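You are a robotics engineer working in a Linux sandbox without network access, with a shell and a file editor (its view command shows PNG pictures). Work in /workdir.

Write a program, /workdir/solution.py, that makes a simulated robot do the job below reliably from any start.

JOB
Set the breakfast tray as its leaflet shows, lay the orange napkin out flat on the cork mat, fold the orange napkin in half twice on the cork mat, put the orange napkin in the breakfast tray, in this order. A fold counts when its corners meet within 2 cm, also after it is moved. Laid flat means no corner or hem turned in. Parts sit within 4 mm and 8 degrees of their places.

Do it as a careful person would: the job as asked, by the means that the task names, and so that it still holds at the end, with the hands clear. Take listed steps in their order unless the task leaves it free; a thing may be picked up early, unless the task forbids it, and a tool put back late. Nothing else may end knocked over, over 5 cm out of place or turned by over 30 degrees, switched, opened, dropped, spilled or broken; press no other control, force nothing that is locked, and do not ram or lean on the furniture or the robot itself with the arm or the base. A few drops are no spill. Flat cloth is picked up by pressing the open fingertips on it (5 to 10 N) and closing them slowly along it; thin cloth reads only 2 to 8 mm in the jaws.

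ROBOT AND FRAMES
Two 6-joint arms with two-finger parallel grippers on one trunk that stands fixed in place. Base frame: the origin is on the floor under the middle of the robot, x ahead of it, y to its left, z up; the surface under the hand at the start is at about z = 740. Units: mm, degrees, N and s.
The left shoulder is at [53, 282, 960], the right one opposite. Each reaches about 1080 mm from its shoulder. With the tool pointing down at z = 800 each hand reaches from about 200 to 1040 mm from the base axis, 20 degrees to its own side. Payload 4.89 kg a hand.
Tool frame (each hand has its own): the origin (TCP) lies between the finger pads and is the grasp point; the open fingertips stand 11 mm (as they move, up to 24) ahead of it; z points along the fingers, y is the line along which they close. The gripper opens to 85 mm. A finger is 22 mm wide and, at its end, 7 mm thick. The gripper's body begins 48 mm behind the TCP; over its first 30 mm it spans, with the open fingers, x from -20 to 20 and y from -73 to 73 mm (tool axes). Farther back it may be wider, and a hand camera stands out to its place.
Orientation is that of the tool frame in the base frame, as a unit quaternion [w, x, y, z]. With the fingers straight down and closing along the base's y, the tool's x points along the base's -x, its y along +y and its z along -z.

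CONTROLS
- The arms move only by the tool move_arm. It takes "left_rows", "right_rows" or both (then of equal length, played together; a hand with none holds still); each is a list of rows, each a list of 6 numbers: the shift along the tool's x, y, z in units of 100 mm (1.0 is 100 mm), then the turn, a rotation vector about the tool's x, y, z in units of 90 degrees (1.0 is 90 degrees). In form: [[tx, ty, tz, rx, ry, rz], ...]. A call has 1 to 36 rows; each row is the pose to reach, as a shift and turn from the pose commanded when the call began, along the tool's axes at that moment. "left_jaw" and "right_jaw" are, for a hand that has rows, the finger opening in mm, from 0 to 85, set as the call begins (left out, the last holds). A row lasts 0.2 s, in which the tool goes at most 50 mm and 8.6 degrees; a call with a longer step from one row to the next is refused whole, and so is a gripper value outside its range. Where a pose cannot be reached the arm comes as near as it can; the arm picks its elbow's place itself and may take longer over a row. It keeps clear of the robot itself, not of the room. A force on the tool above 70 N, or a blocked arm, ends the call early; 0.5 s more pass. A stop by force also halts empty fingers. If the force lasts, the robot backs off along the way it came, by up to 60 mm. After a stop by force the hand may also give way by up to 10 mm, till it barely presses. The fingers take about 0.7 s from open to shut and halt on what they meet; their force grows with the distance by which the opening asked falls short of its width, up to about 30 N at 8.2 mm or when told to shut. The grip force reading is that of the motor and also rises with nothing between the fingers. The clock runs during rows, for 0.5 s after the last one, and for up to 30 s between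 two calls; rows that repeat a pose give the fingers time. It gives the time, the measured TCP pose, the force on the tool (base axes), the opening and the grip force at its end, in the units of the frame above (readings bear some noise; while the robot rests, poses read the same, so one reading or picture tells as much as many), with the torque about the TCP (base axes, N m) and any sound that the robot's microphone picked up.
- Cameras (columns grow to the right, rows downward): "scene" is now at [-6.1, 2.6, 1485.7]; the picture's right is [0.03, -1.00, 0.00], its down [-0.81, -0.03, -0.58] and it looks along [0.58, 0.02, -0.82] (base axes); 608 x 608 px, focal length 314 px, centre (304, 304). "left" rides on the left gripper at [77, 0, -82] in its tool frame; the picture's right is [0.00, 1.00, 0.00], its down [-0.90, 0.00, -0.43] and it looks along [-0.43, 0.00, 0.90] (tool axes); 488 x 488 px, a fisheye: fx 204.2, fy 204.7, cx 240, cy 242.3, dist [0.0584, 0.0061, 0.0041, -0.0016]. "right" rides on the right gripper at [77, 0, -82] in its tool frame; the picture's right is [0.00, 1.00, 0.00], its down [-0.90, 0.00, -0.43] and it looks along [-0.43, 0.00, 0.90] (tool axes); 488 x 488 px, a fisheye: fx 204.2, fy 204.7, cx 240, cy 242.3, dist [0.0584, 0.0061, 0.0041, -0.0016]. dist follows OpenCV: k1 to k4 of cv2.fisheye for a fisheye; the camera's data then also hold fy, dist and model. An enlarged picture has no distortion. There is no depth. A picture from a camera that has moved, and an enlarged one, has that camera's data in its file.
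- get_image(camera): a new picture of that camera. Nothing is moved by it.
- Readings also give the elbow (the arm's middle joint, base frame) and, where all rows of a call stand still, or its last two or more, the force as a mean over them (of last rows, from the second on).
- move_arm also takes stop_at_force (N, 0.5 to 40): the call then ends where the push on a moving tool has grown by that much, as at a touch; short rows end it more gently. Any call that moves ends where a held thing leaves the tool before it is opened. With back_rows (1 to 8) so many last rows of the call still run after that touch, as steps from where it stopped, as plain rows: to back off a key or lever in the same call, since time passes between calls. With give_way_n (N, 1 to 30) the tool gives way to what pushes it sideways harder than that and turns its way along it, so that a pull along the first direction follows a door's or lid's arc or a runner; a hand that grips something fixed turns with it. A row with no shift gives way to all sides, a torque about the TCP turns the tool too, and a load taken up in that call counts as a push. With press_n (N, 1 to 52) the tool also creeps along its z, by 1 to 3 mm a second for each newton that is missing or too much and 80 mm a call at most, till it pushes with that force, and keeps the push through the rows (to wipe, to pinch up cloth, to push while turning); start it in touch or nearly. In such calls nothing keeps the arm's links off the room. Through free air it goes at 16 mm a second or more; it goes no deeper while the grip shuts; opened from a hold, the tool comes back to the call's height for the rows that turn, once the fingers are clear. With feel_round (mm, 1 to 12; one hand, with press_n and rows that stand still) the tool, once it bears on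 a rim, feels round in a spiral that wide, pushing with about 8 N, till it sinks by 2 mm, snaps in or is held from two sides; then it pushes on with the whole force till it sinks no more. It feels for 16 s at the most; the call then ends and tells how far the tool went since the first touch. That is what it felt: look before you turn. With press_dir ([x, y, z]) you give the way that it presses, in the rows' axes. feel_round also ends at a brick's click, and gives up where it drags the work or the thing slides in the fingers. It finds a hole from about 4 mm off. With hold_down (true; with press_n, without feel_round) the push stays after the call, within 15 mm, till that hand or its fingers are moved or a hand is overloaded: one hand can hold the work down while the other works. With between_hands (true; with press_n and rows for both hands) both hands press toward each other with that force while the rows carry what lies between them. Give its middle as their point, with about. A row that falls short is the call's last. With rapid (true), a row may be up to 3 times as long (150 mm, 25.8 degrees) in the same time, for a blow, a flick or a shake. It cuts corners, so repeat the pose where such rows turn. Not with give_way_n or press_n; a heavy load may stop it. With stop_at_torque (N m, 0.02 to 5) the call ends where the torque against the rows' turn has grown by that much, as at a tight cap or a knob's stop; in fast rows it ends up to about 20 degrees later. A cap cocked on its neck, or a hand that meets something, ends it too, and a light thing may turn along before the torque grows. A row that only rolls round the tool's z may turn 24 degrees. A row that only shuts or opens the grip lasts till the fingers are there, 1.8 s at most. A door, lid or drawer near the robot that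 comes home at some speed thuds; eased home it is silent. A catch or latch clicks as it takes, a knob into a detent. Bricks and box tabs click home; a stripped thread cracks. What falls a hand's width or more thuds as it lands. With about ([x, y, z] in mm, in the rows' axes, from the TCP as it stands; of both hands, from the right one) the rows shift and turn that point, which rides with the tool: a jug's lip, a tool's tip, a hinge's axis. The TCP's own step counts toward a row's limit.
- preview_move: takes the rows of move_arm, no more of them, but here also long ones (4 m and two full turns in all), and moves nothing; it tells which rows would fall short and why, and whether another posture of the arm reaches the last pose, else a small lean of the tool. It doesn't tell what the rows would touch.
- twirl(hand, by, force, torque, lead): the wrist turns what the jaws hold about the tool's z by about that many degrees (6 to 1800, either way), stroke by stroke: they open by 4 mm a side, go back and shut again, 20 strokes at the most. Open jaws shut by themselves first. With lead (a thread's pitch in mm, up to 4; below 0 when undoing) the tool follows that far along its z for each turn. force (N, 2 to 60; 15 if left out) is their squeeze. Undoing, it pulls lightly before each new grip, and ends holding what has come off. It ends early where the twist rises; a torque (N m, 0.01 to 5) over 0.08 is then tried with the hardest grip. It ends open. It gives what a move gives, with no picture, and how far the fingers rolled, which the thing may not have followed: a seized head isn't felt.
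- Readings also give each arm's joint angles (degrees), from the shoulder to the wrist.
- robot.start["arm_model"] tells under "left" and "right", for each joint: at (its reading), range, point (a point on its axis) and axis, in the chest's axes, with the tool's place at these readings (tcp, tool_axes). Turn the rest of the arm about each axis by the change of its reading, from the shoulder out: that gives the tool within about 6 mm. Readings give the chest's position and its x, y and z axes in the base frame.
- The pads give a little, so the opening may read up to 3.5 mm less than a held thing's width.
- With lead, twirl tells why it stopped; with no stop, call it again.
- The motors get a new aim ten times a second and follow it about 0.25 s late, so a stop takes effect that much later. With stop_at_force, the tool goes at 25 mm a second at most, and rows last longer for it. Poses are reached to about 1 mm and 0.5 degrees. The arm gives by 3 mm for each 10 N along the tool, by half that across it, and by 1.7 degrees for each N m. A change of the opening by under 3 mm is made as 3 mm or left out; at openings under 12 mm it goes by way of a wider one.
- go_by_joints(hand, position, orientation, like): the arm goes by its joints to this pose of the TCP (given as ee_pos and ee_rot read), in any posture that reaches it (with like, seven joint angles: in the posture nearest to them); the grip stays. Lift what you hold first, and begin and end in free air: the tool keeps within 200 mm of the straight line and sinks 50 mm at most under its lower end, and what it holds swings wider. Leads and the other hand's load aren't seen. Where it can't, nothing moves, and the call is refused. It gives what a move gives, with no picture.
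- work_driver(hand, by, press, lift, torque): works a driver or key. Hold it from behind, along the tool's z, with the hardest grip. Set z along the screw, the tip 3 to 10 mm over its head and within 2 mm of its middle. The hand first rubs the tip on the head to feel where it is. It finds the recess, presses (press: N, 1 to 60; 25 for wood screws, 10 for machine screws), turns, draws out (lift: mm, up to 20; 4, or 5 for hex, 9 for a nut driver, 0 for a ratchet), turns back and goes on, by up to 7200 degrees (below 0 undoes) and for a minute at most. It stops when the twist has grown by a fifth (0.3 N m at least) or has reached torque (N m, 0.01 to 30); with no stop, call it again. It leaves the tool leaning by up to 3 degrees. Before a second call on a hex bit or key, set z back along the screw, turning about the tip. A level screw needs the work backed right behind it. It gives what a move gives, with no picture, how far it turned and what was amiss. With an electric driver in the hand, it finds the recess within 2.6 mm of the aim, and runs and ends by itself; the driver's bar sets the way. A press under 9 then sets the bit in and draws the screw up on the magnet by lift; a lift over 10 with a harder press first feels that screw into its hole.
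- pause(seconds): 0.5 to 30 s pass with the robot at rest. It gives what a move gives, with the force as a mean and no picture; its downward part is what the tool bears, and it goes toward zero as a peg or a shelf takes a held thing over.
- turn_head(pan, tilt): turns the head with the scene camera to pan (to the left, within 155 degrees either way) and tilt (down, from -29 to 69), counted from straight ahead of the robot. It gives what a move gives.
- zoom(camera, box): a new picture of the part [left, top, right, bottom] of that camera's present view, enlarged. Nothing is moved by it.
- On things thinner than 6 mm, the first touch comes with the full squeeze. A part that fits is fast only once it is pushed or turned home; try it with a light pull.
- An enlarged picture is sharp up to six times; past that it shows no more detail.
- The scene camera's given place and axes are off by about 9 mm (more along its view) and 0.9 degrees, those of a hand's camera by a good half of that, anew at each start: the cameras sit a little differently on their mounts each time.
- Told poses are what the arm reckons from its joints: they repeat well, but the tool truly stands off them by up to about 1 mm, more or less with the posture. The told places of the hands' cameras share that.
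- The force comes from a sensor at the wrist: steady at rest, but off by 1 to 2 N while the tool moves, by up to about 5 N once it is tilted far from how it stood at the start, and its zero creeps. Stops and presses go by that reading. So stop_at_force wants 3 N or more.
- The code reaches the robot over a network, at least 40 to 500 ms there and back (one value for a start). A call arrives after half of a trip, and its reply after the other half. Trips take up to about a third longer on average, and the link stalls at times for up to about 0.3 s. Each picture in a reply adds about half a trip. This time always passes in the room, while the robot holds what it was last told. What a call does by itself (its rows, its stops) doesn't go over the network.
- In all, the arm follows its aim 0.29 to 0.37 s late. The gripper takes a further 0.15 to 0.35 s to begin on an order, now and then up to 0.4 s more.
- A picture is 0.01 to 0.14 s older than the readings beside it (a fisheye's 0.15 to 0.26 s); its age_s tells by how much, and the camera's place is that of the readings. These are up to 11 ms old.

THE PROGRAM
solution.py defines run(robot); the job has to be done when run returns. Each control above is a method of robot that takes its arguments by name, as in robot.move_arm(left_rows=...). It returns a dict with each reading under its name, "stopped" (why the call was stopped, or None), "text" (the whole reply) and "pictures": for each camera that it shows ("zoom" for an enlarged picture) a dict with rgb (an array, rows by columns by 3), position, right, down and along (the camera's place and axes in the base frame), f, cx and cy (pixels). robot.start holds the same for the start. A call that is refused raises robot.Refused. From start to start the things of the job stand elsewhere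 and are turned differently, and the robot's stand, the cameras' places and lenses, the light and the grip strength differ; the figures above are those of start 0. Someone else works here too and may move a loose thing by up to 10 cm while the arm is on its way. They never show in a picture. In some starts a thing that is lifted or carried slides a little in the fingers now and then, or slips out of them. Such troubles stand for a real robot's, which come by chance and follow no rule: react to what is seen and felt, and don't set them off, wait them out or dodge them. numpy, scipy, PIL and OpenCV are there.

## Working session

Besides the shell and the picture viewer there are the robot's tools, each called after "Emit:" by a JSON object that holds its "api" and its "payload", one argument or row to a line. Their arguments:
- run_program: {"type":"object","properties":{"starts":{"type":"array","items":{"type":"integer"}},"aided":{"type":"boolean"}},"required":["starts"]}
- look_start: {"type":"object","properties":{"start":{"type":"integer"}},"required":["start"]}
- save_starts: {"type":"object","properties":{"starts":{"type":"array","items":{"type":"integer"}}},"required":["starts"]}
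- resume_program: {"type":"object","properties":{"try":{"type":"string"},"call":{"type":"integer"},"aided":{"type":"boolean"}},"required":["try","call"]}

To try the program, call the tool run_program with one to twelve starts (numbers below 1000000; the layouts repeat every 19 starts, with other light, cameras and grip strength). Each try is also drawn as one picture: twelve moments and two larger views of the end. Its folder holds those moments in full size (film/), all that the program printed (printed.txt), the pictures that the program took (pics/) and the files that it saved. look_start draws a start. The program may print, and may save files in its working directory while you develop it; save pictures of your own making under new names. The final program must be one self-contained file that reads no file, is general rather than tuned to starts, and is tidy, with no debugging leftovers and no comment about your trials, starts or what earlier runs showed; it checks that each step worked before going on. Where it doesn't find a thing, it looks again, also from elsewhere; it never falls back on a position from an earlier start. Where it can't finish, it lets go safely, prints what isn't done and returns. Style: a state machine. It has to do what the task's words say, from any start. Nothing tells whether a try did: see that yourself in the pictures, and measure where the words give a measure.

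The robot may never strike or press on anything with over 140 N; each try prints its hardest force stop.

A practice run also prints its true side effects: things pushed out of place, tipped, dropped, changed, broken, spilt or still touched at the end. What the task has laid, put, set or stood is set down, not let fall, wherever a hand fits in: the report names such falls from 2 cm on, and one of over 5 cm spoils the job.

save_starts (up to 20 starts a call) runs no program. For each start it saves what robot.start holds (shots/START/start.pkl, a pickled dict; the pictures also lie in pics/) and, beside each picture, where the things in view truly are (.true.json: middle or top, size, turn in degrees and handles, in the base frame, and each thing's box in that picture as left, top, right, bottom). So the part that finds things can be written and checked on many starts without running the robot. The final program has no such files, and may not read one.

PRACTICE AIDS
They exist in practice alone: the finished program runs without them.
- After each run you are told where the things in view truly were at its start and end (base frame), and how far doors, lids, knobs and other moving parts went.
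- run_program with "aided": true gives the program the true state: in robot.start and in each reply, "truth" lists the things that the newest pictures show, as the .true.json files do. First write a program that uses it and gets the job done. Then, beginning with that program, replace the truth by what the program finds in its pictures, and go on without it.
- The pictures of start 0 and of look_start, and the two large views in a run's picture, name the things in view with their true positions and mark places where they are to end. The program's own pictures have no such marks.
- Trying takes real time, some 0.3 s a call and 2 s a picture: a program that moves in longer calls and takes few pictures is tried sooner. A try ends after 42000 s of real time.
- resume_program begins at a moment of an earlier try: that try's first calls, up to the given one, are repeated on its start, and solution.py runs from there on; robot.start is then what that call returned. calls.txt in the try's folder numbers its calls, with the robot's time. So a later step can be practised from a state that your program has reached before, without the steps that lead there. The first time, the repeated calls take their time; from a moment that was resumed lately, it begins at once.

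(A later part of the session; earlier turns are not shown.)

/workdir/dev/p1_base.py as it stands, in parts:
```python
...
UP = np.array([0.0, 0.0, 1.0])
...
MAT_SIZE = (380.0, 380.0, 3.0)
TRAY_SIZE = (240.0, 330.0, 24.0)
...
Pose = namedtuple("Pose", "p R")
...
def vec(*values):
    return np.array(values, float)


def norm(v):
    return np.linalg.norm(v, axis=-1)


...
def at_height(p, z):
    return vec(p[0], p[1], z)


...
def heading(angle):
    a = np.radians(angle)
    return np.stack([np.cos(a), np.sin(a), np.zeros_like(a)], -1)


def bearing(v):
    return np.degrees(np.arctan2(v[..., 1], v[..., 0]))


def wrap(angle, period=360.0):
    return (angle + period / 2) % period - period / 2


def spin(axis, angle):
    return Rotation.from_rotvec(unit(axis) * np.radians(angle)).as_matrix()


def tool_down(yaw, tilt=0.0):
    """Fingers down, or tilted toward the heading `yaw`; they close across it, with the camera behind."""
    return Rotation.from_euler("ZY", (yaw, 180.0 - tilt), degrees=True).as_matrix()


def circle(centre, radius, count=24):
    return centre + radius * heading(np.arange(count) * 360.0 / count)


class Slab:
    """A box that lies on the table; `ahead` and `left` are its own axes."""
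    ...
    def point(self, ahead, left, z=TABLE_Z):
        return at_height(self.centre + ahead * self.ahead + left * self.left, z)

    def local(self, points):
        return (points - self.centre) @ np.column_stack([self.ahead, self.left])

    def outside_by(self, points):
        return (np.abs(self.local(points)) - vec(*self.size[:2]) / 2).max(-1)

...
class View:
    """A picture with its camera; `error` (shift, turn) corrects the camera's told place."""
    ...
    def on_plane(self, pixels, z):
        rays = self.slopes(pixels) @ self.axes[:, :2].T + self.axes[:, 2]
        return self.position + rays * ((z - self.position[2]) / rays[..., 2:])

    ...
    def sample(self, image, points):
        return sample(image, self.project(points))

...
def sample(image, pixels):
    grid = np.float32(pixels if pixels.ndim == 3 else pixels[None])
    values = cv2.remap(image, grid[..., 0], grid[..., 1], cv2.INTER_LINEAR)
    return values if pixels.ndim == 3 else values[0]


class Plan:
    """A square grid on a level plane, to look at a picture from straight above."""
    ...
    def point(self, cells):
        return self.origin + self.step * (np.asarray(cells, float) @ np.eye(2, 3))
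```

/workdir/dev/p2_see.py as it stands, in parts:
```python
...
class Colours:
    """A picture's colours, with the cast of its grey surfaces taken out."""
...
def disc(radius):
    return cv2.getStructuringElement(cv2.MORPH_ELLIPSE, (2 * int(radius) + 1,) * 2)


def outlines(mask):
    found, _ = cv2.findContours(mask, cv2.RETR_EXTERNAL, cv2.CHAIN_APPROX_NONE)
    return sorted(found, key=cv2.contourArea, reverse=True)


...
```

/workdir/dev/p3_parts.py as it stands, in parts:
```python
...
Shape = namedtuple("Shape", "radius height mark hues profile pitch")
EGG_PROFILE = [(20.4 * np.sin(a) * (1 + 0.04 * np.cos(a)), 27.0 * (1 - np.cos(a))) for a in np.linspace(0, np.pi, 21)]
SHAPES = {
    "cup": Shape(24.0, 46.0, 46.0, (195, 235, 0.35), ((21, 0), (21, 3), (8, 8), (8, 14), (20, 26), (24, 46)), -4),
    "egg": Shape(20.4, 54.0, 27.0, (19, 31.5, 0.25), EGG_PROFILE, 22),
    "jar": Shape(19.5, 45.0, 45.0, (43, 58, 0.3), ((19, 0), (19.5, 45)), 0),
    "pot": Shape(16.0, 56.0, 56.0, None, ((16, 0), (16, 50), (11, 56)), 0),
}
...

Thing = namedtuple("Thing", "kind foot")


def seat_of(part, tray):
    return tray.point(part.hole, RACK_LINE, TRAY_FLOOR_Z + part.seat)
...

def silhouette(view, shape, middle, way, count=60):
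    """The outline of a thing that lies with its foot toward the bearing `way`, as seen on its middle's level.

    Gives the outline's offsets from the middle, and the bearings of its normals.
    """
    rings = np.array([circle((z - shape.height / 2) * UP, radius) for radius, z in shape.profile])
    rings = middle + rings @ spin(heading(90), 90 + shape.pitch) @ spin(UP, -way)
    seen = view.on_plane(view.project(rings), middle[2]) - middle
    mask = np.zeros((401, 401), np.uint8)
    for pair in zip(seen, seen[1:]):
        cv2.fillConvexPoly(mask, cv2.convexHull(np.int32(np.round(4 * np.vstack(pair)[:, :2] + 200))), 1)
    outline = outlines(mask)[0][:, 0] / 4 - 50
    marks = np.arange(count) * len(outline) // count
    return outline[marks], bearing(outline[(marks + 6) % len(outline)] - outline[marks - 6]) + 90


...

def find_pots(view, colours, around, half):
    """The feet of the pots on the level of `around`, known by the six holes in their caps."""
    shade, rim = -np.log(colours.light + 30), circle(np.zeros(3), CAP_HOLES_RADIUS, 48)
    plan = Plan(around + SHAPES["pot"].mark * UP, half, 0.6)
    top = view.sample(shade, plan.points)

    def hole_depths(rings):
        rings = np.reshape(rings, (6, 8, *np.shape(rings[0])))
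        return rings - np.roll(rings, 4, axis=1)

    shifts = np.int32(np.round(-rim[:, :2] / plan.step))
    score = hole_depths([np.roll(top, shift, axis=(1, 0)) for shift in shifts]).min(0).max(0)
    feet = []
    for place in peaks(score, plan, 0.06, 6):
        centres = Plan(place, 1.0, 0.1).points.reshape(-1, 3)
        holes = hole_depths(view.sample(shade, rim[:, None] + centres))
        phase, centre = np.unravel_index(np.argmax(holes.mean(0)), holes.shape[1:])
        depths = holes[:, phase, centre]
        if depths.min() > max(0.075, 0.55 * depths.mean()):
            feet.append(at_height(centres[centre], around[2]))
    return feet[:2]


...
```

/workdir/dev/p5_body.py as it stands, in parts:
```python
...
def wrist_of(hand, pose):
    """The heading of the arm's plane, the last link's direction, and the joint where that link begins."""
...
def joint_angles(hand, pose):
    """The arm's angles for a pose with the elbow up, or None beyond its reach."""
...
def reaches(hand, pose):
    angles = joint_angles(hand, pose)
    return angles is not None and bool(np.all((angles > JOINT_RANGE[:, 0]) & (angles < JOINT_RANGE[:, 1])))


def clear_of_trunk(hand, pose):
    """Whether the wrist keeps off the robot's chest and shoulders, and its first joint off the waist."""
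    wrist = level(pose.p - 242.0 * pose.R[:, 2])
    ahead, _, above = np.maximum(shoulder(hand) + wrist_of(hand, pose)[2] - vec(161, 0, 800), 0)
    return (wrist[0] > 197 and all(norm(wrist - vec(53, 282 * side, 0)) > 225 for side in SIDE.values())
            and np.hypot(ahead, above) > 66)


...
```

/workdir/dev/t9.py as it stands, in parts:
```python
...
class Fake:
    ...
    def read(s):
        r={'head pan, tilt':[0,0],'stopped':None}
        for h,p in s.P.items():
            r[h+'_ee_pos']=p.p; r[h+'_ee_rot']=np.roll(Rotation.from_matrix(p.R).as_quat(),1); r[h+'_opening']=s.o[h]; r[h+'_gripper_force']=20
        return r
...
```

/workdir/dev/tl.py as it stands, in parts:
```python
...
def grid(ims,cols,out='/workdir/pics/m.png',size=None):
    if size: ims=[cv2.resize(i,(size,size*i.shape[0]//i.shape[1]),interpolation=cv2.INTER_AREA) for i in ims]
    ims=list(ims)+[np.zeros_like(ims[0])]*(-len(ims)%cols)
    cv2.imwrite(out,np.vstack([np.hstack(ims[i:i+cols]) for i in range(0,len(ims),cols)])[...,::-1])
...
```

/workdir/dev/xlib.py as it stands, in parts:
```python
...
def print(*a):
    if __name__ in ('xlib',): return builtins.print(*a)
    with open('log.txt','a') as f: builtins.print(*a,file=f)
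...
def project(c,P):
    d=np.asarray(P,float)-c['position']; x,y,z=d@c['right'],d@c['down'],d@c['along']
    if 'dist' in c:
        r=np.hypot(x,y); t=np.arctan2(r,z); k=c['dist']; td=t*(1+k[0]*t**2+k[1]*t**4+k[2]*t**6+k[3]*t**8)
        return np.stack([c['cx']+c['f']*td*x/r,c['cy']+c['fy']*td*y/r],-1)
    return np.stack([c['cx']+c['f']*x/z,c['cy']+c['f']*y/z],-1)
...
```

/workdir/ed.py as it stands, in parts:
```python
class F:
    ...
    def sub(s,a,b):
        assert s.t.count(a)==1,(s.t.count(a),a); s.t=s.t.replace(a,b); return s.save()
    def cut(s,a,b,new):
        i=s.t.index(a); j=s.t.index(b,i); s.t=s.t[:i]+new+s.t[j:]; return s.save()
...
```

```bash
cd /workdir && cat mk mf mx ed.py dev/dbg.py dev/e9.py dev/e10.py dev/tl.py; cat dev/t17.py dev/t16.py dev/t19.py
```

```text
#!/bin/bash
cd /workdir/dev; cat "$@" > ../solution.py; python3 -m py_compile ../solution.py; date
#!/bin/bash
# full job with logging
cd /workdir; ./mk p1_base.py p2_see.py p3_parts.py p4_cloth.py p5_body.py p6_tray.py p7_napkin.py dbg.py e9.py
#!/bin/bash
cd /workdir; ./mk p1_base.py p2_see.py p3_parts.py p4_cloth.py p5_body.py p6_tray.py p7_napkin.py dbg.py $1
class F:
    def __init__(s,n): s.n='/workdir/dev/'+n; s.t=open(s.n).read()
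    def sub(s,a,b):
        assert s.t.count(a)==1,(s.t.count(a),a); s.t=s.t.replace(a,b); return s.save()
    def cut(s,a,b,new):
        i=s.t.index(a); j=s.t.index(b,i); s.t=s.t[:i]+new+s.t[j:]; return s.save()
    def save(s): open(s.n,'w').write(s.t); return s

# ---- dev logging
import time, pickle, traceback
np.set_printoptions(precision=1, suppress=True, linewidth=200)
T0=time.time()
def LOG(*a):
    with open('log.txt','a') as f: print(*a,file=f)
class Spy:
    def __init__(s,r):
        s._r=r; s.start=r.start; s.Refused=r.Refused; s.n=0; s.truth=r.start.get('truth'); s.t=0; s.npic=0
        if 'left_ee_pos' not in s.start: s.start=s.pause(seconds=0.5)
    def thing(s,n,key='centre'): return next((t for t in s.truth or [] if t['name']==n and key in t),None)
    def __getattr__(s,name):
        def call(**k):
            r=getattr(s._r,name)(**k); s.n+=1; s.t=r.get('time_s',s.t)
            if r.get('truth'): s.truth=r['truth']
            m=f"  [{s.n} {s.t}s r{time.time()-T0:.0f}] {name} "+' '.join(f"{a.replace('left','l').replace('right','r')}={len(v) if a.endswith('rows') else (round(v,1) if isinstance(v,float) else v)}" for a,v in k.items() if a!='box')
            for h in SIDE:
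                if h+'_rows' in k and h+'_ee_pos' in r: m+=f" | {h[0]} {r[h+'_ee_pos']} o{r[h+'_opening']} g{r[h+'_gripper_force']} F{r[h+'_ft_force']}"
            if r['pictures']: s.npic+=1; m+=f' PIC{s.npic}'
            for l in r['text'].split('\n'):
                if not l.startswith(('time_s','left_','right_','chest','head','left joints','right joints','taken')) and 'has an f' not in l and l.strip(): m+='\n     TEXT '+l[:200]
            t=s.thing('orange napkin')
            if t and t.get('own_corners')!=s.__dict__.get('last'):
                s.last=t.get('own_corners'); m+=f"\n     nap {[[int(v) for v in c] for c in t['own_corners']]} {t.get('lies_open')} {t.get('top_z')}"
            LOG(m); return r
        return call
def traced(name,fmt=str):
    f=globals()[name]
    def g(*a,**k):
        r=f(*a,**k); LOG('    ->',name,fmt(r)); return r
    globals()[name]=g
traced('find_things',lambda r:[(t.kind,np.round(t.foot,1).tolist()) for t in r]); traced('triangulate'); traced('paleness')
traced('refine_slab',lambda r:(np.round(r[0].place,2).tolist(),round(r[1],2)))
def _cal(r):
    pickle.dump((r[0],r[1].place,r[2].place),open('cal.pkl','wb')); return ({k:np.round(v,3).tolist() for k,v in r[0].items()},np.round(r[1].place,2).tolist(),np.round(r[2].place,2).tolist(),round(r[3],2))
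traced('calibrate',_cal)
def drive(job,state,until=(),limit=1e9,real=1e9):
    try:
        while state is not None and state.__name__ not in until and job.body.robot.t<limit and time.time()-T0<real:
            LOG('STATE',state.__name__); STATE[0]=state.__name__; n=state.__name__; state=state()
            if n.startswith(('fold_','check_s','inspect')) and job.cloth:
                report(job,n)
                if not n.startswith('ins'):
                    h=min(SIDE,key=lambda h:job.body.pose(h).p[2])
                    for p in ([np.array(job.body.robot.thing('orange napkin')['own_corners'][0])] if n!='fold_once' and job.body.robot.truth else []):
                        v=job.body.zoom(h,circle(p,60)); NPIC[0]+=1; cv2.imwrite('c%02dz.jpg'%NPIC[0],v.rgb[...,::-1])
    except Exception:
        LOG(traceback.format_exc()); print(traceback.format_exc()[-200:])
    return state

NPIC=[0]; STATE=['']
_fc=find_cloth
def find_cloth(view,around,half):
    cl=_fc(view,around,half); im=view.rgb.copy(); NPIC[0]+=1
    if cl:
        for c in cl.corners():
            a,b=np.int32(view.project(np.array([c.tip,c.tip-12*heading(c.inward)])))
            cv2.line(im,a,b,(0,255,0),2); cv2.putText(im,'%d'%c.angle,b,0,.6,(255,255,255),2)
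        LOG('    -> cloth',NPIC[0],'area %.3f'%(cl.area/NAPKIN_SIDE**2),[(np.round(c.tip[:2]).tolist(),int(c.angle)) for c in cl.corners()] if half>100 else '')
    cv2.putText(im,STATE[0],(5,480),0,.8,(255,255,0),2)
    cv2.imwrite('c%02d%s.jpg'%(NPIC[0],'w' if half>100 else 'h'),im[...,::-1]); return cl

def snap(job,p,r=60):
    v=job.body.zoom('scene',circle(p,r)); NPIC[0]+=1; cv2.imwrite('c%02ds.jpg'%NPIC[0],v.rgb[...,::-1])
def report(job,what):
    t=job.body.robot.thing('orange napkin'); cl=job.cloth; f=cl.frame()
    m=f"RESULT {what} sides {norm(f-np.roll(f,1,0))} gaps {np.array([cl.gap_to(p) for p in f])}"
    if t:
        C=np.array(t['own_corners']); m+=f" | open {t['lies_open']} top {t['top_z']} z {C[:,2]} d01,12,23,30,02,13 {np.array([norm(C[a]-C[b]) for a,b in ((0,1),(1,2),(2,3),(3,0),(0,2),(1,3))])}"
    LOG(m)
_tt=ClothHandling.tauten
def _tauten(job):
    g=_tt(job); LOG('    -> TAUT gain %.0f span %.0f'%(g,norm(job.holds['left'].tip-job.holds['right'].tip)),job.body.readings['left_ft_force'],job.body.readings['right_ft_force']); return g
ClothHandling.tauten=_tauten

_c=ClothHandling.carry
def _carry(job,st,*a,**k):
    if STATE[0]=='fold_twice':
        b=job.body; h=list(job.holds)[0]; NPIC[0]+=1; cv2.imwrite('c%02dg.jpg'%NPIC[0],b.zoom(h,circle(b.fingertips(h),45)).rgb[...,::-1])
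    r=_c(job,st,*a,**k)
    if STATE[0]=='fold_twice': snap(job,list(job.holds.values())[0].tip-60*job.mat.ahead,130)
    return r
ClothHandling.carry=_carry
def run(robot):
    spy=Spy(robot); job=NapkinServing(Body(spy))
    s=drive(job,job.find_mat,real=70*60)
    s=drive(job,s,until=('take_heap','take_edge','take_next_edge'),real=90*60)
    LOG('END',job.steps_done); print('steps',job.steps_done); job.stand_clear()
def run(robot):
    spy=Spy(robot); job=NapkinServing(Body(spy)); b=job.body
    s=drive(job,job.find_mat,until=('choose_part',))
    rng=np.random.default_rng(int(abs(robot.start['right_ee_pos'][0])*1000+abs(robot.start['left_ee_pos'][1])*10))
    spots=[(-50,90),(50,90),(0,-10),None,None]; rng.shuffle(spots:=np.array(spots,object))
    order=list(PARTS); laid=[]
    for part,spot in zip(order,spots):
        job.waiting=[part]; job.things=[]
        t=spy.thing(part.name)
        if t is None:
            b.travel({"right": camera_over("right", job.tray.point(-70,0,1020), job.tray.yaw)},HOVER_Z, jaws=85, settle=2); b.look('right'); t=spy.thing(part.name)
            if t is None: continue
        job.target=at_height(vec(*t['centre']),TABLE_Z)
        job.things=[Thing(p.kind,at_height(vec(*spy.thing(p.name)['centre']),TABLE_Z)) for p in PARTS if spy.thing(p.name)]
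        s=job.pick_part()
        if s.__name__!='carry_part': continue
        foot=job.tray.point(*spot,TRAY_FLOOR_Z) if spot is not None else job.target+0
        yaw=job.tray.yaw+rng.uniform(-120,120); R=tool_down(yaw,rng.choice([-42,-42,30]))
        b.move({'right':[b.raised('right',HOVER_Z)]})
        b.travel({'right':Pose(foot+62*UP,R)},HOVER_Z); job.let_go()
    job.waiting=list(PARTS); D=dict(tray=job.tray.place,mat=job.mat.place,err=b.errors['right'],tiles=[],close=[])
    for ahead,left,z in ((-70,0,1020),(-150,-80,980),(-120,150,980)):
        b.travel({"right": camera_over("right", job.tray.point(ahead,left,z), job.tray.yaw)},HOVER_Z, jaws=85, settle=2)
        if ahead==-70: b.look('right'); D['truth']=spy.truth
        for tile in ((-180, 130), (-180, -40), (-30, -240),(-30, -70), (-30, 100)):
            c=job.tray.point(*tile); D['tiles'].append((b.zoom('right',circle(c+40*UP,115)).picture,c))
    for part in PARTS:
        t=next((t for t in D['truth'] if t['name']==part.name),None)
        if t and t['centre'][2]>740:
            c=vec(*t['centre']); b.travel({'right':camera_over('right',at_height(c,HOVER_Z),job.tray.yaw)},HOVER_Z,jaws=85,settle=2)
            D['close'].append((b.zoom('right',circle(c,55)).picture,spy.thing(part.name) or t))
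    pickle.dump(D,open('data.pkl','wb')); print([(t['name'][:4],t['tilt']) for _,t in D['close']])
import pickle,time,glob,json,sys,os
for f in sorted(glob.glob('/workdir/dev/p[1-8]_*.py')): exec(compile(open(f).read(),f,'exec'))
np.set_printoptions(precision=1, suppress=True, linewidth=200)
def T(truth,n,key='centre'): return next(t for t in truth if t['name']==n and key in t)
def loadpic(f):
    p={k:(np.array(v) if isinstance(v,list) else v) for k,v in json.load(open(f[:-4]+'.json')).items()}; p['rgb']=cv2.imread(f)[...,::-1].copy(); return p
def grid(ims,cols,out='/workdir/pics/m.png',size=None):
    if size: ims=[cv2.resize(i,(size,size*i.shape[0]//i.shape[1]),interpolation=cv2.INTER_AREA) for i in ims]
    ims=list(ims)+[np.zeros_like(ims[0])]*(-len(ims)%cols)
    cv2.imwrite(out,np.vstack([np.hstack(ims[i:i+cols]) for i in range(0,len(ims),cols)])[...,::-1])
def pics_after(d,state):
    fs=sorted(glob.glob(d+'/pics/*.png')); fs=[f for f in fs if not os.path.basename(f).startswith('000')]
    L=open(d+'/log.txt').read().split('\n'); import re
    return [(fs[int(re.search(r'PIC(\d+)',L[i+1]).group(1))-1],L[i-1]) for i in range(len(L)-1) if L[i]=='STATE '+state and 'PIC' in L[i+1]]
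exec(open('/workdir/dev/tl.py').read())
K={'egg ':'cup','boil':'egg','litt':'jar','salt':'pot','pepp':'pot'}
for f in sorted(sum([glob.glob('/workdir/runs/%s_*/data.pkl'%r) for r in sys.argv[1:]],[])):
    D=pickle.load(open(f,'rb')); T_=[t for t in D['truth'] if t['name'][:4] in K and 'ring' not in t['name'] or t['name']=='egg ring']
    for k in ('pot','egg','jar','cup'):
        o=[]; t0=time.time()
        for p,c in D['tiles'][:5]:
            s,m,w=find_fallen(View(p,D['err']),k,c,125)
            t=min(T_,key=lambda t:norm(level(m-t['centre']))); d=norm(level(m-t['centre']))
            o.append('%.2f %s'%(s,(t['name'][:5]+('L' if t['tilt']>20 else 'U')+'%d'%d) if d<45 else str(Slab(TRAY_SIZE,*D['tray']).local(m).astype(int))))
        print(f[-12:-9],k,' | '.join(o),'%.0fs'%(time.time()-t0))
exec(open('/workdir/dev/tl.py').read())
K={'egg ':'cup','boil':'egg','litt':'jar','salt':'pot','pepp':'pot'}
ims=[]
for f in sorted(sum([glob.glob('/workdir/runs/%s_*/data.pkl'%r) for r in sys.argv[1:]],[])):
    D=pickle.load(open(f,'rb'))
    for p,t in D['close']:
        v=View(p,D['err']); k=K[t['name'][:4]]; c=vec(*t['centre']); t0=time.time()
        z=746 if Slab(TRAY_SIZE,*D['tray']).outside_by(c)<0 else 740
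        s,m,w=find_fallen(v,k,at_height(c,z),25)
        print(f[-18:-9],t['name'][:4],t['tilt'],'%.2f'%s,m-c,w,'%.1fs'%(time.time()-t0))
        if t['tilt']>20:
            im=p['rgb'].copy(); o,_=silhouette(v,SHAPES[k],m,w)
            for q in v.project(m+o@np.eye(2,3)): cv2.circle(im,np.int32(q),3,(0,255,0),-1)
            cv2.line(im,*np.int32(v.project(np.array([m,m+40*heading(w)]))),(255,0,0),4); ims.append(im)
grid(ims,7,size=210)
exec(open('/workdir/dev/tl.py').read())
M=[(763,125,0),(663,175,0),(613,-25,0),(713,25,0),(813,75,0),(463,125,0),(813,175,0),(663,-486,-45)]
for m in M:
    mat=Slab(MAT_SIZE,*m); tray=Slab(TRAY_SIZE,*mat.point(25,-385)[:2],m[2])
    for tilt in (-60,-72):
        o=[]
        for yaw in range(-180,180,15):
            R=tool_down(m[2]+yaw,tilt); P=Pose(tray.point(0,10,778)-15*R[:,2],R); a=joint_angles('right',P)
            if reaches('right',P) and wrist_of('right',P)[2][2]+960>815: o.append('%d(%d)'%(yaw,a[4]))
        print(m,tilt,*o)
import pickle; s=pickle.load(open('/workdir/shots/0/start.pkl','rb')); print([j['range'] for j in s['arm_model']['right']['joints']] if 'joints' in s['arm_model']['right'] else s['arm_model']['right'])
```

```bash
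cd /workdir
python3 - <<'E'
from ed import F
F('p3_parts.py').sub('(1 + 0.04 * np.cos(a))','(1 + 0.06 * np.cos(a))').sub('''Thing = namedtuple("Thing", "kind foot")
''','''Thing = namedtuple("Thing", "kind foot")
# A thing on its side. match: how well it was seen, up to 1; way: the bearing toward its foot.
Fallen = namedtuple("Fallen", "match middle way")
''').cut('def silhouette(','def find_pots(','''def lying_rings(shape, profile, middle, way):
    rings = np.array([circle((z - shape.height / 2) * UP, radius) for radius, z in profile])
    return middle + rings @ spin(heading(90), 90 + shape.pitch) @ spin(UP, -way)


def silhouette(view, shape, middle, way, count=60):
    """The outline of a lying thing as seen on its middle's level: offsets from the middle, and their normals."""
    seen = view.on_plane(view.project(lying_rings(shape, shape.profile, middle, way)), middle[2]) - middle
    mask = np.zeros((801, 801), np.uint8)
    for pair in zip(seen, seen[1:]):
        cv2.fillConvexPoly(mask, cv2.convexHull(np.int32(np.round(8 * np.vstack(pair)[:, :2] + 400))), 1)
    outline = outlines(mask)[0][:, 0] / 8 - 50
    marks = np.arange(count) * len(outline) // count
    return outline[marks], bearing(outline[(marks + 12) % len(outline)] - outline[marks - 12]) + 90


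def find_fallen(view, kind, around, half, step=1.0):
    """Matches, by outline and colour, for a thing on its side: the best of each 50 mm square and each way."""
    shape, colours = SHAPES[kind], Colours(view.rgb)
    plan, block, margin = Plan(around + shape.radius * UP, half + 52, step), int(25 / step), int(76 / step)
    slopes = np.stack(np.gradient(np.log(view.sample(colours.image, plan.points) + 20), axis=(1, 0)), -1)
    steep = [norm(slopes @ heading(turn)[:2]) for turn in range(0, 180, 15)]
    edges = [cv2.blur(cv2.dilate(np.clip((steep[k] - steep[k - 6]) / 0.04, 0, 1), disc(1)), (2, 2)) for k in range(12)]
    coloured = colours.mask(*shape.hues) if shape.hues else np.ones(colours.hue.shape, np.uint8)

    def match(cell, way):
        offsets, normals = silhouette(view, shape, plan.point(cell), way)
        score = np.mean([edges[int(round(normal / 15)) % 12][y:y + 2 * block + 1, x:x + 2 * block + 1]
                         for (x, y), normal in zip(np.int32(np.round(offsets / step + cell - block)), normals)], axis=0)
        _, best, _, shift = cv2.minMaxLoc(score)
        middle = plan.point(cell + np.subtract(shift, block))
        mark = lying_rings(shape, [(shape.radius, shape.mark - 3)], middle, way)[0]
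        return Fallen(best * (0.7 + 0.3 * view.sample(coloured, mark[mark[:, 2] > middle[2] + 10]).mean()), middle, way)

    cells = np.linspace(margin, len(plan.points) - margin, -(-half // 25)).astype(int)
    return [match(vec(x, y), way) for x in cells for y in cells for way in range(0, 360, int(10 * step))]


''')
E
cat > dev/t16.py <<'E'
exec(open('/workdir/dev/tl.py').read())
K={'egg ':'cup','boil':'egg','litt':'jar','salt':'pot','pepp':'pot'}
ims=[]
for f in sorted(sum([glob.glob('/workdir/runs/%s_*/data.pkl'%r) for r in sys.argv[1:]],[])):
    D=pickle.load(open(f,'rb'))
    for p,t in D['close']:
        v=View(p,D['err']); k=K[t['name'][:4]]; c=vec(*t['centre']); t0=time.time()
        z=746 if Slab(TRAY_SIZE,*D['tray']).outside_by(c)<0 else 740
        o=[]
        for step in (1,.6,.4):
            A=find_fallen(v,k,at_height(c,z),25,step); s,m,w=max(A,key=lambda a:a.match); s2=max(a.match for a in A if abs(wrap(a.way-w))>120)
            o.append('%.2f/%.2f %3d'%(s,s2,w))
        print(f[-18:-9],t['name'][:4],'%3d'%t['tilt'],' | '.join(o),m-c,'%.1fs'%(time.time()-t0))
        if t['tilt']>20 and k=='egg':
            im=p['rgb'].copy(); o,_=silhouette(v,SHAPES[k],m,w)
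            for q in v.project(m+o@np.eye(2,3)): cv2.circle(im,np.int32(q),2,(0,255,0),-1)
            cv2.line(im,*np.int32(v.project(np.array([m,m+40*heading(w)]))),(255,0,0),4); ims.append(im)
grid(ims,4,size=330)
E
python3 dev/t16.py 054
```

```text
_start100 egg    0 0.70/0.68 220 | 0.66/0.62  42 | 0.61/0.58  44 [9.8 8.2 1. ] 0.7s
_start100 boil  75 0.87/0.85 160 | 0.83/0.79 138 | 0.75/0.73 144 [-1.  -0.2 -8.6] 0.7s
_start100 salt  90 1.00/0.96 100 | 1.00/0.91 102 | 1.00/0.90 100 [-0.2 -0.2  0. ] 0.5s
_start100 pepp  90 0.98/0.95 100 | 0.99/0.93  96 | 0.98/0.90  96 [0.6 0.2 0. ] 0.6s
_start104 egg    0 0.77/0.63  40 | 0.71/0.58   0 | 0.66/0.53  88 [-0.6 13.8  1. ] 0.6s
_start104 boil 117 1.00/1.00  80 | 1.00/0.99  84 | 1.00/0.97  84 [ 0.2 -0.2 -0.6] 0.7s
_start104 salt  90 0.96/0.94 130 | 0.97/0.89 138 | 0.94/0.86 136 [ 1.  -0.2  0. ] 0.6s
_start104 pepp  90 0.99/0.94 260 | 0.99/0.92 258 | 0.98/0.89 256 [ 1.4 -0.2  0. ] 0.5s
4_start95 egg    0 0.81/0.70   0 | 0.72/0.59   0 | 0.67/0.62   0 [19.4 -1.8  1. ] 0.5s
4_start95 boil 100 0.99/0.98 280 | 0.98/0.96 276 | 0.94/0.89 276 [ 0.2 -0.2  0.4] 0.7s
4_start95 salt  90 0.99/0.95 180 | 0.99/0.91 180 | 0.98/0.89 180 [0.6 1.  0. ] 0.5s
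4_start95 pepp   0 0.88/0.82 230 | 0.80/0.76 234 | 0.75/0.73 232 [ 17.8  23.  -12. ] 0.5s
4_start96 egg    0 0.67/0.62 190 | 0.57/0.51 132 | 0.49/0.49 224 [-15.  -14.2   1. ] 0.5s
4_start96 boil 117 0.97/0.96 190 | 0.97/0.95 186 | 0.96/0.89 184 [-0.6  1.  -0.6] 0.6s
4_start96 salt  90 0.98/0.93 230 | 1.00/0.92 234 | 1.00/0.86 236 [0.6 0.6 0. ] 0.5s
4_start96 pepp  90 0.99/0.94  20 | 1.00/0.90  24 | 1.00/0.87  24 [-0.2  1.   0. ] 0.6s
4_start97 egg    0 0.67/0.66 210 | 0.60/0.60  54 | 0.55/0.52  48 [ 8.2 11.8  1. ] 0.6s
4_start97 boil 113 1.00/0.92 250 | 0.99/0.90 258 | 0.99/0.90 252 [ 1.8  3.  -0.6] 0.7s
4_start97 salt   0 0.77/0.73  50 | 0.69/0.69 234 | 0.63/0.61  52 [ 12.6  11.4 -12. ] 0.6s
4_start97 pepp  90 0.97/0.96 130 | 0.97/0.91 126 | 0.99/0.89 128 [1.  0.2 0. ] 0.5s
4_start98 egg    0 0.81/0.77 350 | 0.70/0.70 168 | 0.63/0.61 164 [-22.6   6.2   1. ] 0.5s
4_start98 boil 112 0.99/0.97 100 | 0.98/0.93 102 | 0.97/0.87 104 [-2.2  1.  -0.6] 0.6s
4_start98 salt  90 0.97/0.93 160 | 0.99/0.90 162 | 0.99/0.89 164 [-1.4  0.2  0. ] 0.5s
4_start98 pepp  90 0.98/0.97 330 | 0.99/0.94 144 | 0.99/0.92 144 [-1.8  0.6  0. ] 0.5s
4_start99 egg    0 0.69/0.64  40 | 0.63/0.59  36 | 0.55/0.53  36 [10.6 10.2  1. ] 0.5s
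4_start99 boil  77 0.99/0.99 140 | 0.95/0.94 144 | 0.89/0.86 136 [-0.6 -0.2 -8.6] 0.6s
4_start99 salt  90 0.99/0.93 240 | 0.99/0.90 240 | 0.98/0.87 240 [1. 1. 0.] 0.5s
4_start99 pepp  90 0.99/0.97 270 | 0.99/0.93 270 | 0.99/0.89 272 [1.  1.8 0. ] 0.6s
```

View /workdir/pics/m.png

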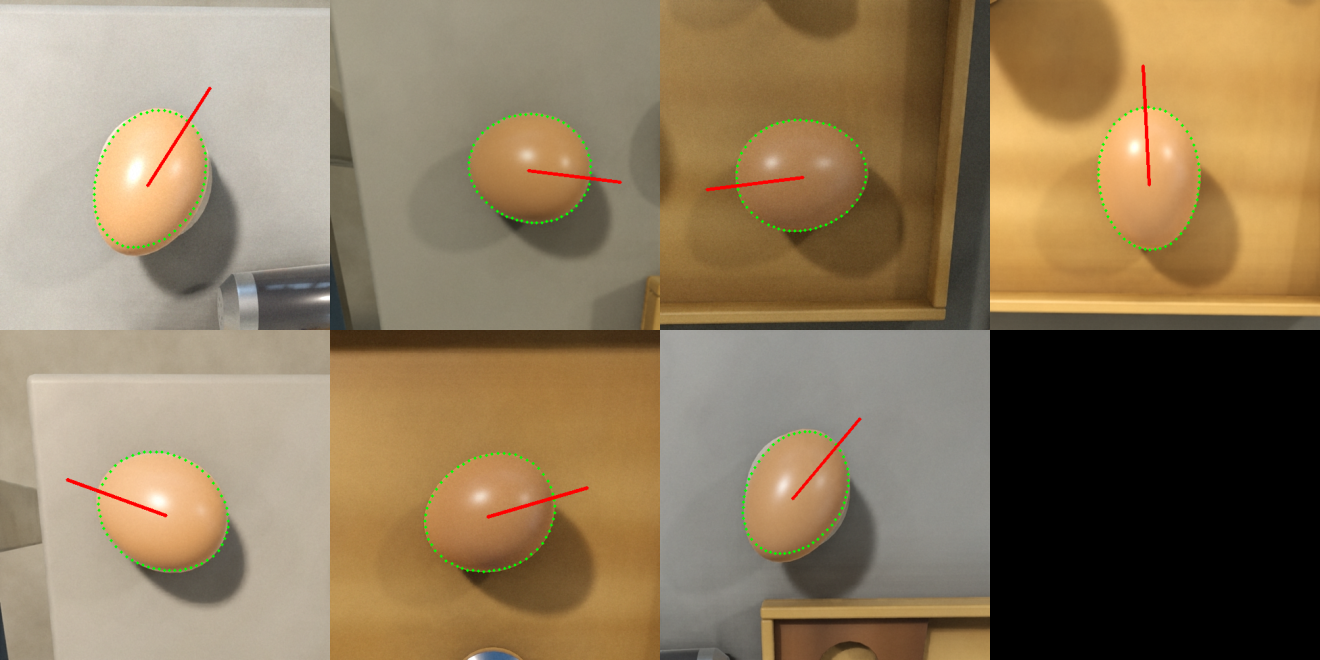

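```bash
cd /workdir && grep -c "def lying_rings" dev/p3_parts.py && cat > dev/t19.py <<'E'
exec(open('/workdir/dev/tl.py').read())
M=[(763,125,0),(663,175,0),(613,-25,0),(713,25,0),(813,75,0),(463,125,0),(813,175,0),(663,-486,-45)]
for m in M:
    mat=Slab(MAT_SIZE,*m); tray=Slab(TRAY_SIZE,*mat.point(25,-385)[:2],m[2])
    for tilt,spot,z in ((30,(-10,10),762),(40,(-10,10),766),(-60,(-10,90),772),(-72,(-10,90),773)):
        o=[]
        for yaw in range(-120,-44,15):
            R=tool_down(m[2]+yaw,tilt); P=Pose(tray.point(*spot,z)-15*R[:,2],R); a=joint_angles('right',P)
            if reaches('right',P): o.append('%d(j5 %d z%d%s)'%(yaw,a[4],wrist_of('right',P)[2][2]+960,'' if clear_of_trunk('right',P) else ' TRUNK'))
        print(m,tilt,*o)
E
python3 dev/t19.py
```

```text
1
(763, 125, 0) 30 -120(j5 112 z1019) -105(j5 116 z1009) -90(j5 119 z997) -75(j5 119 z982) -60(j5 118 z967) -45(j5 114 z953)
(763, 125, 0) 40 -120(j5 118 z1012) -105(j5 124 z1000) -90(j5 128 z984) -75(j5 129 z963) -60(j5 128 z942) -45(j5 123 z923)
(763, 125, 0) -60 -120(j5 36 z844) -105(j5 30 z881) -90(j5 31 z925) -75(j5 36 z955) -60(j5 45 z971) -45(j5 54 z979)
(763, 125, 0) -72 -120(j5 27 z778) -75(j5 29 z930) -60(j5 40 z940)
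(663, 175, 0) 30 -120(j5 110 z1022) -105(j5 114 z1014) -90(j5 118 z1002) -75(j5 119 z988) -60(j5 119 z973) -45(j5 116 z959)
(663, 175, 0) 40 -120(j5 115 z1015) -105(j5 121 z1006) -90(j5 126 z992) -75(j5 129 z973) -60(j5 129 z951) -45(j5 125 z930)
(663, 175, 0) -60 -120(j5 39 z838) -105(j5 31 z871) -90(j5 30 z916) -75(j5 35 z949) -60(j5 42 z968) -45(j5 51 z977)
(663, 175, 0) -72 -120(j5 30 z773) -75(j5 27 z926) -60(j5 37 z938) -45(j5 48 z943)
(613, -25, 0) 30 -120(j5 115 z1012) -105(j5 118 z1000) -90(j5 119 z986) -75(j5 119 z970) -60(j5 115 z956) -45(j5 109 z945)
(613, -25, 0) 40 -120(j5 122 z1004) -105(j5 127 z989) -90(j5 129 z970) -75(j5 129 z948) -60(j5 125 z927) -45(j5 117 z912)
(613, -25, 0) -60 -120(j5 30 z895) -105(j5 32 z935) -90(j5 38 z960) -75(j5 46 z973) -60(j5 55 z979) -45(j5 64 z983)
(613, -25, 0) -72 -90(j5 32 z934) -75(j5 42 z941) -60(j5 52 z944) -45(j5 62 z946)
(713, 25, 0) 30 -120(j5 114 z1015) -105(j5 118 z1003) -90(j5 119 z990) -75(j5 119 z974) -60(j5 116 z960) -45(j5 111 z948)
(713, 25, 0) 40 -120(j5 121 z1007) -105(j5 126 z993) -90(j5 129 z975) -75(j5 129 z953) -60(j5 126 z932) -45(j5 119 z915)
(713, 25, 0) -60 -120(j5 32 z867) -105(j5 30 z911) -90(j5 34 z947) -75(j5 41 z966) -60(j5 50 z976) -45(j5 60 z982)
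(713, 25, 0) -72 -90(j5 26 z924) -75(j5 36 z937) -60(j5 47 z943) -45(j5 57 z945)
(813, 75, 0) 30 -120(j5 113 z1017) -105(j5 117 z1006) -90(j5 119 z992) -75(j5 119 z977) -60(j5 117 z963) -45(j5 113 z950)
(813, 75, 0) 40 -120(j5 120 z1009) -105(j5 125 z996) -90(j5 129 z978) -75(j5 129 z957) -60(j5 127 z935) -45(j5 121 z918)
(813, 75, 0) -60 -120(j5 34 z851) -105(j5 30 z891) -90(j5 32 z933) -75(j5 38 z960) -60(j5 47 z973)
(813, 75, 0) -72 -75(j5 31 z933)
(463, 125, 0) 30 -120(j5 110 z1023) -105(j5 114 z1015) -90(j5 117 z1004) -75(j5 119 z990) -60(j5 119 z975) -45(j5 116 z960)
(463, 125, 0) 40 -120(j5 114 z1016) -105(j5 120 z1007) -90(j5 125 z995) -75(j5 129 z978) -60(j5 129 z957) -45(j5 127 z935)
(463, 125, 0) -60 -120(j5 33 z859) -105(j5 30 z904) -90(j5 33 z941) -75(j5 39 z962) -60(j5 47 z973) -45(j5 55 z979)
(463, 125, 0) -72 -90(j5 25 z921) -75(j5 34 z935) -60(j5 43 z941) -45(j5 52 z944)
(813, 175, 0) 30 -120(j5 111 z1021) -105(j5 115 z1011) -90(j5 118 z999) -75(j5 119 z985) -60(j5 118 z970) -45(j5 115 z956)
(813, 175, 0) 40 -105(j5 123 z1003) -90(j5 127 z987) -75(j5 129 z967) -60(j5 128 z945) -45(j5 124 z926)
(813, 175, 0) -60 -120(j5 39 z837) -105(j5 31 z869) -90(j5 30 z913) -75(j5 34 z948) -60(j5 42 z967)
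(813, 175, 0) -72 -120(j5 31 z772) -75(j5 26 z924)
(663, -486, -45) 30 -120(j5 116 z1010) -105(j5 118 z998) -90(j5 119 z984) -75(j5 118 z969) -60(j5 114 z954) -45(j5 108 z943)
(663, -486, -45) 40 -120(j5 123 z1002) -105(j5 127 z988) -90(j5 129 z968) -75(j5 129 z946) -60(j5 124 z926) -45(j5 116 z910)
(663, -486, -45) -60 -120(j5 30 z918) -105(j5 35 z949) -90(j5 42 z967) -75(j5 50 z976) -60(j5 58 z981) -45(j5 67 z984)
(663, -486, -45) -72 -105(j5 28 z927) -90(j5 37 z938) -75(j5 46 z942) -60(j5 56 z945) -45(j5 65 z946)
```

```bash
cd /workdir && python3 - <<'E'
exec(open('/workdir/dev/tl.py').read())
import collections
names=collections.Counter()
P=[]
for f in sorted(glob.glob('shots/*/pics/*scene.true.json'))[:60]:
    T_=json.load(open(f)); T_=T_ if isinstance(T_,list) else T_.get('things',T_)
    try: tr=next(t for t in T_ if 'tray' in t['name'] and 'centre' in t and 'leaf' not in t['name'])
    except StopIteration: continue
    yaw=-45 if tr['centre'][1]<-700 else 0
    S=Slab(TRAY_SIZE,*tr['centre'][:2],yaw)
    print(f.split('/')[1],[(t['name'][:7],*S.local(vec(*t['centre'])).astype(int).tolist()) for t in T_ if 'centre' in t and t['name'][:4] in ('egg ','boil','litt','salt','pepp','oran')])
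    for t in T_: names[t['name']]+=1
print(names)
E
```

```text
0 [('egg cup', -168, -67), ('boiled ', -142, -220), ('salt po', -168, 91), ('pepper ', -172, 156), ('little ', -210, 16), ('orange ', -60, 680), ('egg rin', -182, -142)]
1 [('egg cup', -189, -61), ('boiled ', -171, -173), ('salt po', -175, 28), ('pepper ', -158, 149), ('little ', -174, -247), ('orange ', -31, 664), ('egg rin', -171, -173)]
10 [('egg cup', -184, -60), ('boiled ', -131, -253), ('salt po', -212, 170), ('pepper ', -215, 47), ('little ', -156, 24), ('orange ', -69, 718), ('egg rin', -182, -142)]
11 [('egg cup', -89, -210), ('boiled ', -163, -68), ('salt po', -205, 153), ('pepper ', -211, 90), ('little ', -193, 23), ('orange ', 5, 684), ('egg rin', -182, -142)]
12 [('egg cup', -203, -57), ('boiled ', -189, -232), ('salt po', -165, 143), ('pepper ', -226, 112), ('little ', -162, 66), ('orange ', -47, 674), ('egg rin', -182, -142)]
13 [('egg cup', -162, -63), ('boiled ', -141, -236), ('salt po', -224, 81), ('pepper ', -188, 175), ('little ', -164, 6), ('orange ', 41, 686), ('egg rin', -182, -142)]
14 [('egg cup', -189, -38), ('boiled ', -224, 63), ('salt po', -219, 178), ('pepper ', -205, 125), ('little ', -163, 37), ('orange ', -57, 686), ('egg rin', -181, -142)]
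15 [('egg cup', -188, -59), ('boiled ', -153, -240), ('salt po', -165, 149), ('pepper ', -187, 85), ('little ', -176, 4), ('orange ', 3, 682), ('egg rin', -182, -142)]
16 [('egg cup', -176, -74), ('boiled ', -177, -196), ('salt po', -233, 222), ('pepper ', -161, 77), ('little ', -197, 3), ('orange ', 16, 679), ('egg rin', -177, -196)]
17 [('egg cup', -193, -46), ('boiled ', -154, -245), ('salt po', -180, 149), ('pepper ', -210, 88), ('little ', -197, 19), ('orange ', -36, 685), ('egg rin', -182, -142)]
18 [('egg cup', -164, -60), ('boiled ', -121, -245), ('salt po', -179, 145), ('pepper ', -177, 74), ('little ', -163, 10), ('orange ', -38, 711), ('egg rin', -182, -142)]
19 [('egg cup', -168, -67), ('boiled ', -142, -220), ('salt po', -168, 91), ('pepper ', -172, 156), ('little ', -210, 16), ('orange ', -60, 680), ('egg rin', -182, -142)]
2 [('egg cup', -191, 83), ('boiled ', -191, -232), ('salt po', -169, -78), ('pepper ', -231, 168), ('little ', -182, 0), ('orange ', -46, 668), ('egg rin', -182, -142)]
3 [('egg cup', -167, -62), ('boiled ', -91, -215), ('salt po', -174, 138), ('pepper ', -186, 54), ('little ', -184, -272), ('orange ', 51, 689), ('egg rin', -91, -215)]
4 [('egg cup', -182, -69), ('boiled ', -171, -145), ('salt po', -210, 156), ('pepper ', -83, -222), ('little ', -179, 37), ('orange ', -30, 727), ('egg rin', -171, -145)]
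5 [('egg cup', -74, -236), ('boiled ', -190, -144), ('salt po', -165, 137), ('pepper ', -177, -85), ('little ', -178, 13), ('orange ', -46, 693), ('egg rin', -190, -144)]
6 [('egg cup', -167, -82), ('boiled ', -187, -172), ('salt po', -176, 149), ('pepper ', -159, 84), ('little ', -186, 5), ('orange ', -49, 682), ('egg rin', -187, -172)]
7 [('egg cup', -182, -65), ('boiled ', -190, 43), ('salt po', -215, 132), ('pepper ', -161, 129), ('little ', -126, -269), ('orange ', -23, 709), ('egg rin', -182, -142)]
8 [('egg cup', -168, -63), ('boiled ', -87, -219), ('salt po', -177, 152), ('pepper ', -185, 73), ('little ', -219, -1), ('orange ', -28, 725), ('egg rin', -182, -142)]
9 [('egg cup', -193, -63), ('boiled ', -165, -205), ('salt po', -185, 121), ('pepper ', -79, -217), ('little ', -171, 9), ('orange ', -53, 676), ('egg rin', -182, -142)]
Counter({'breakfast tray': 40, 'egg cup': 20, 'boiled egg': 20, 'salt pot': 20, 'pepper pot': 20, 'little jam jar': 20, 'orange napkin': 20, 'cork mat': 20, 'egg ring': 20, 'breakfast tray leaflet': 4, 'lemon square': 1, 'brownie': 1})
```

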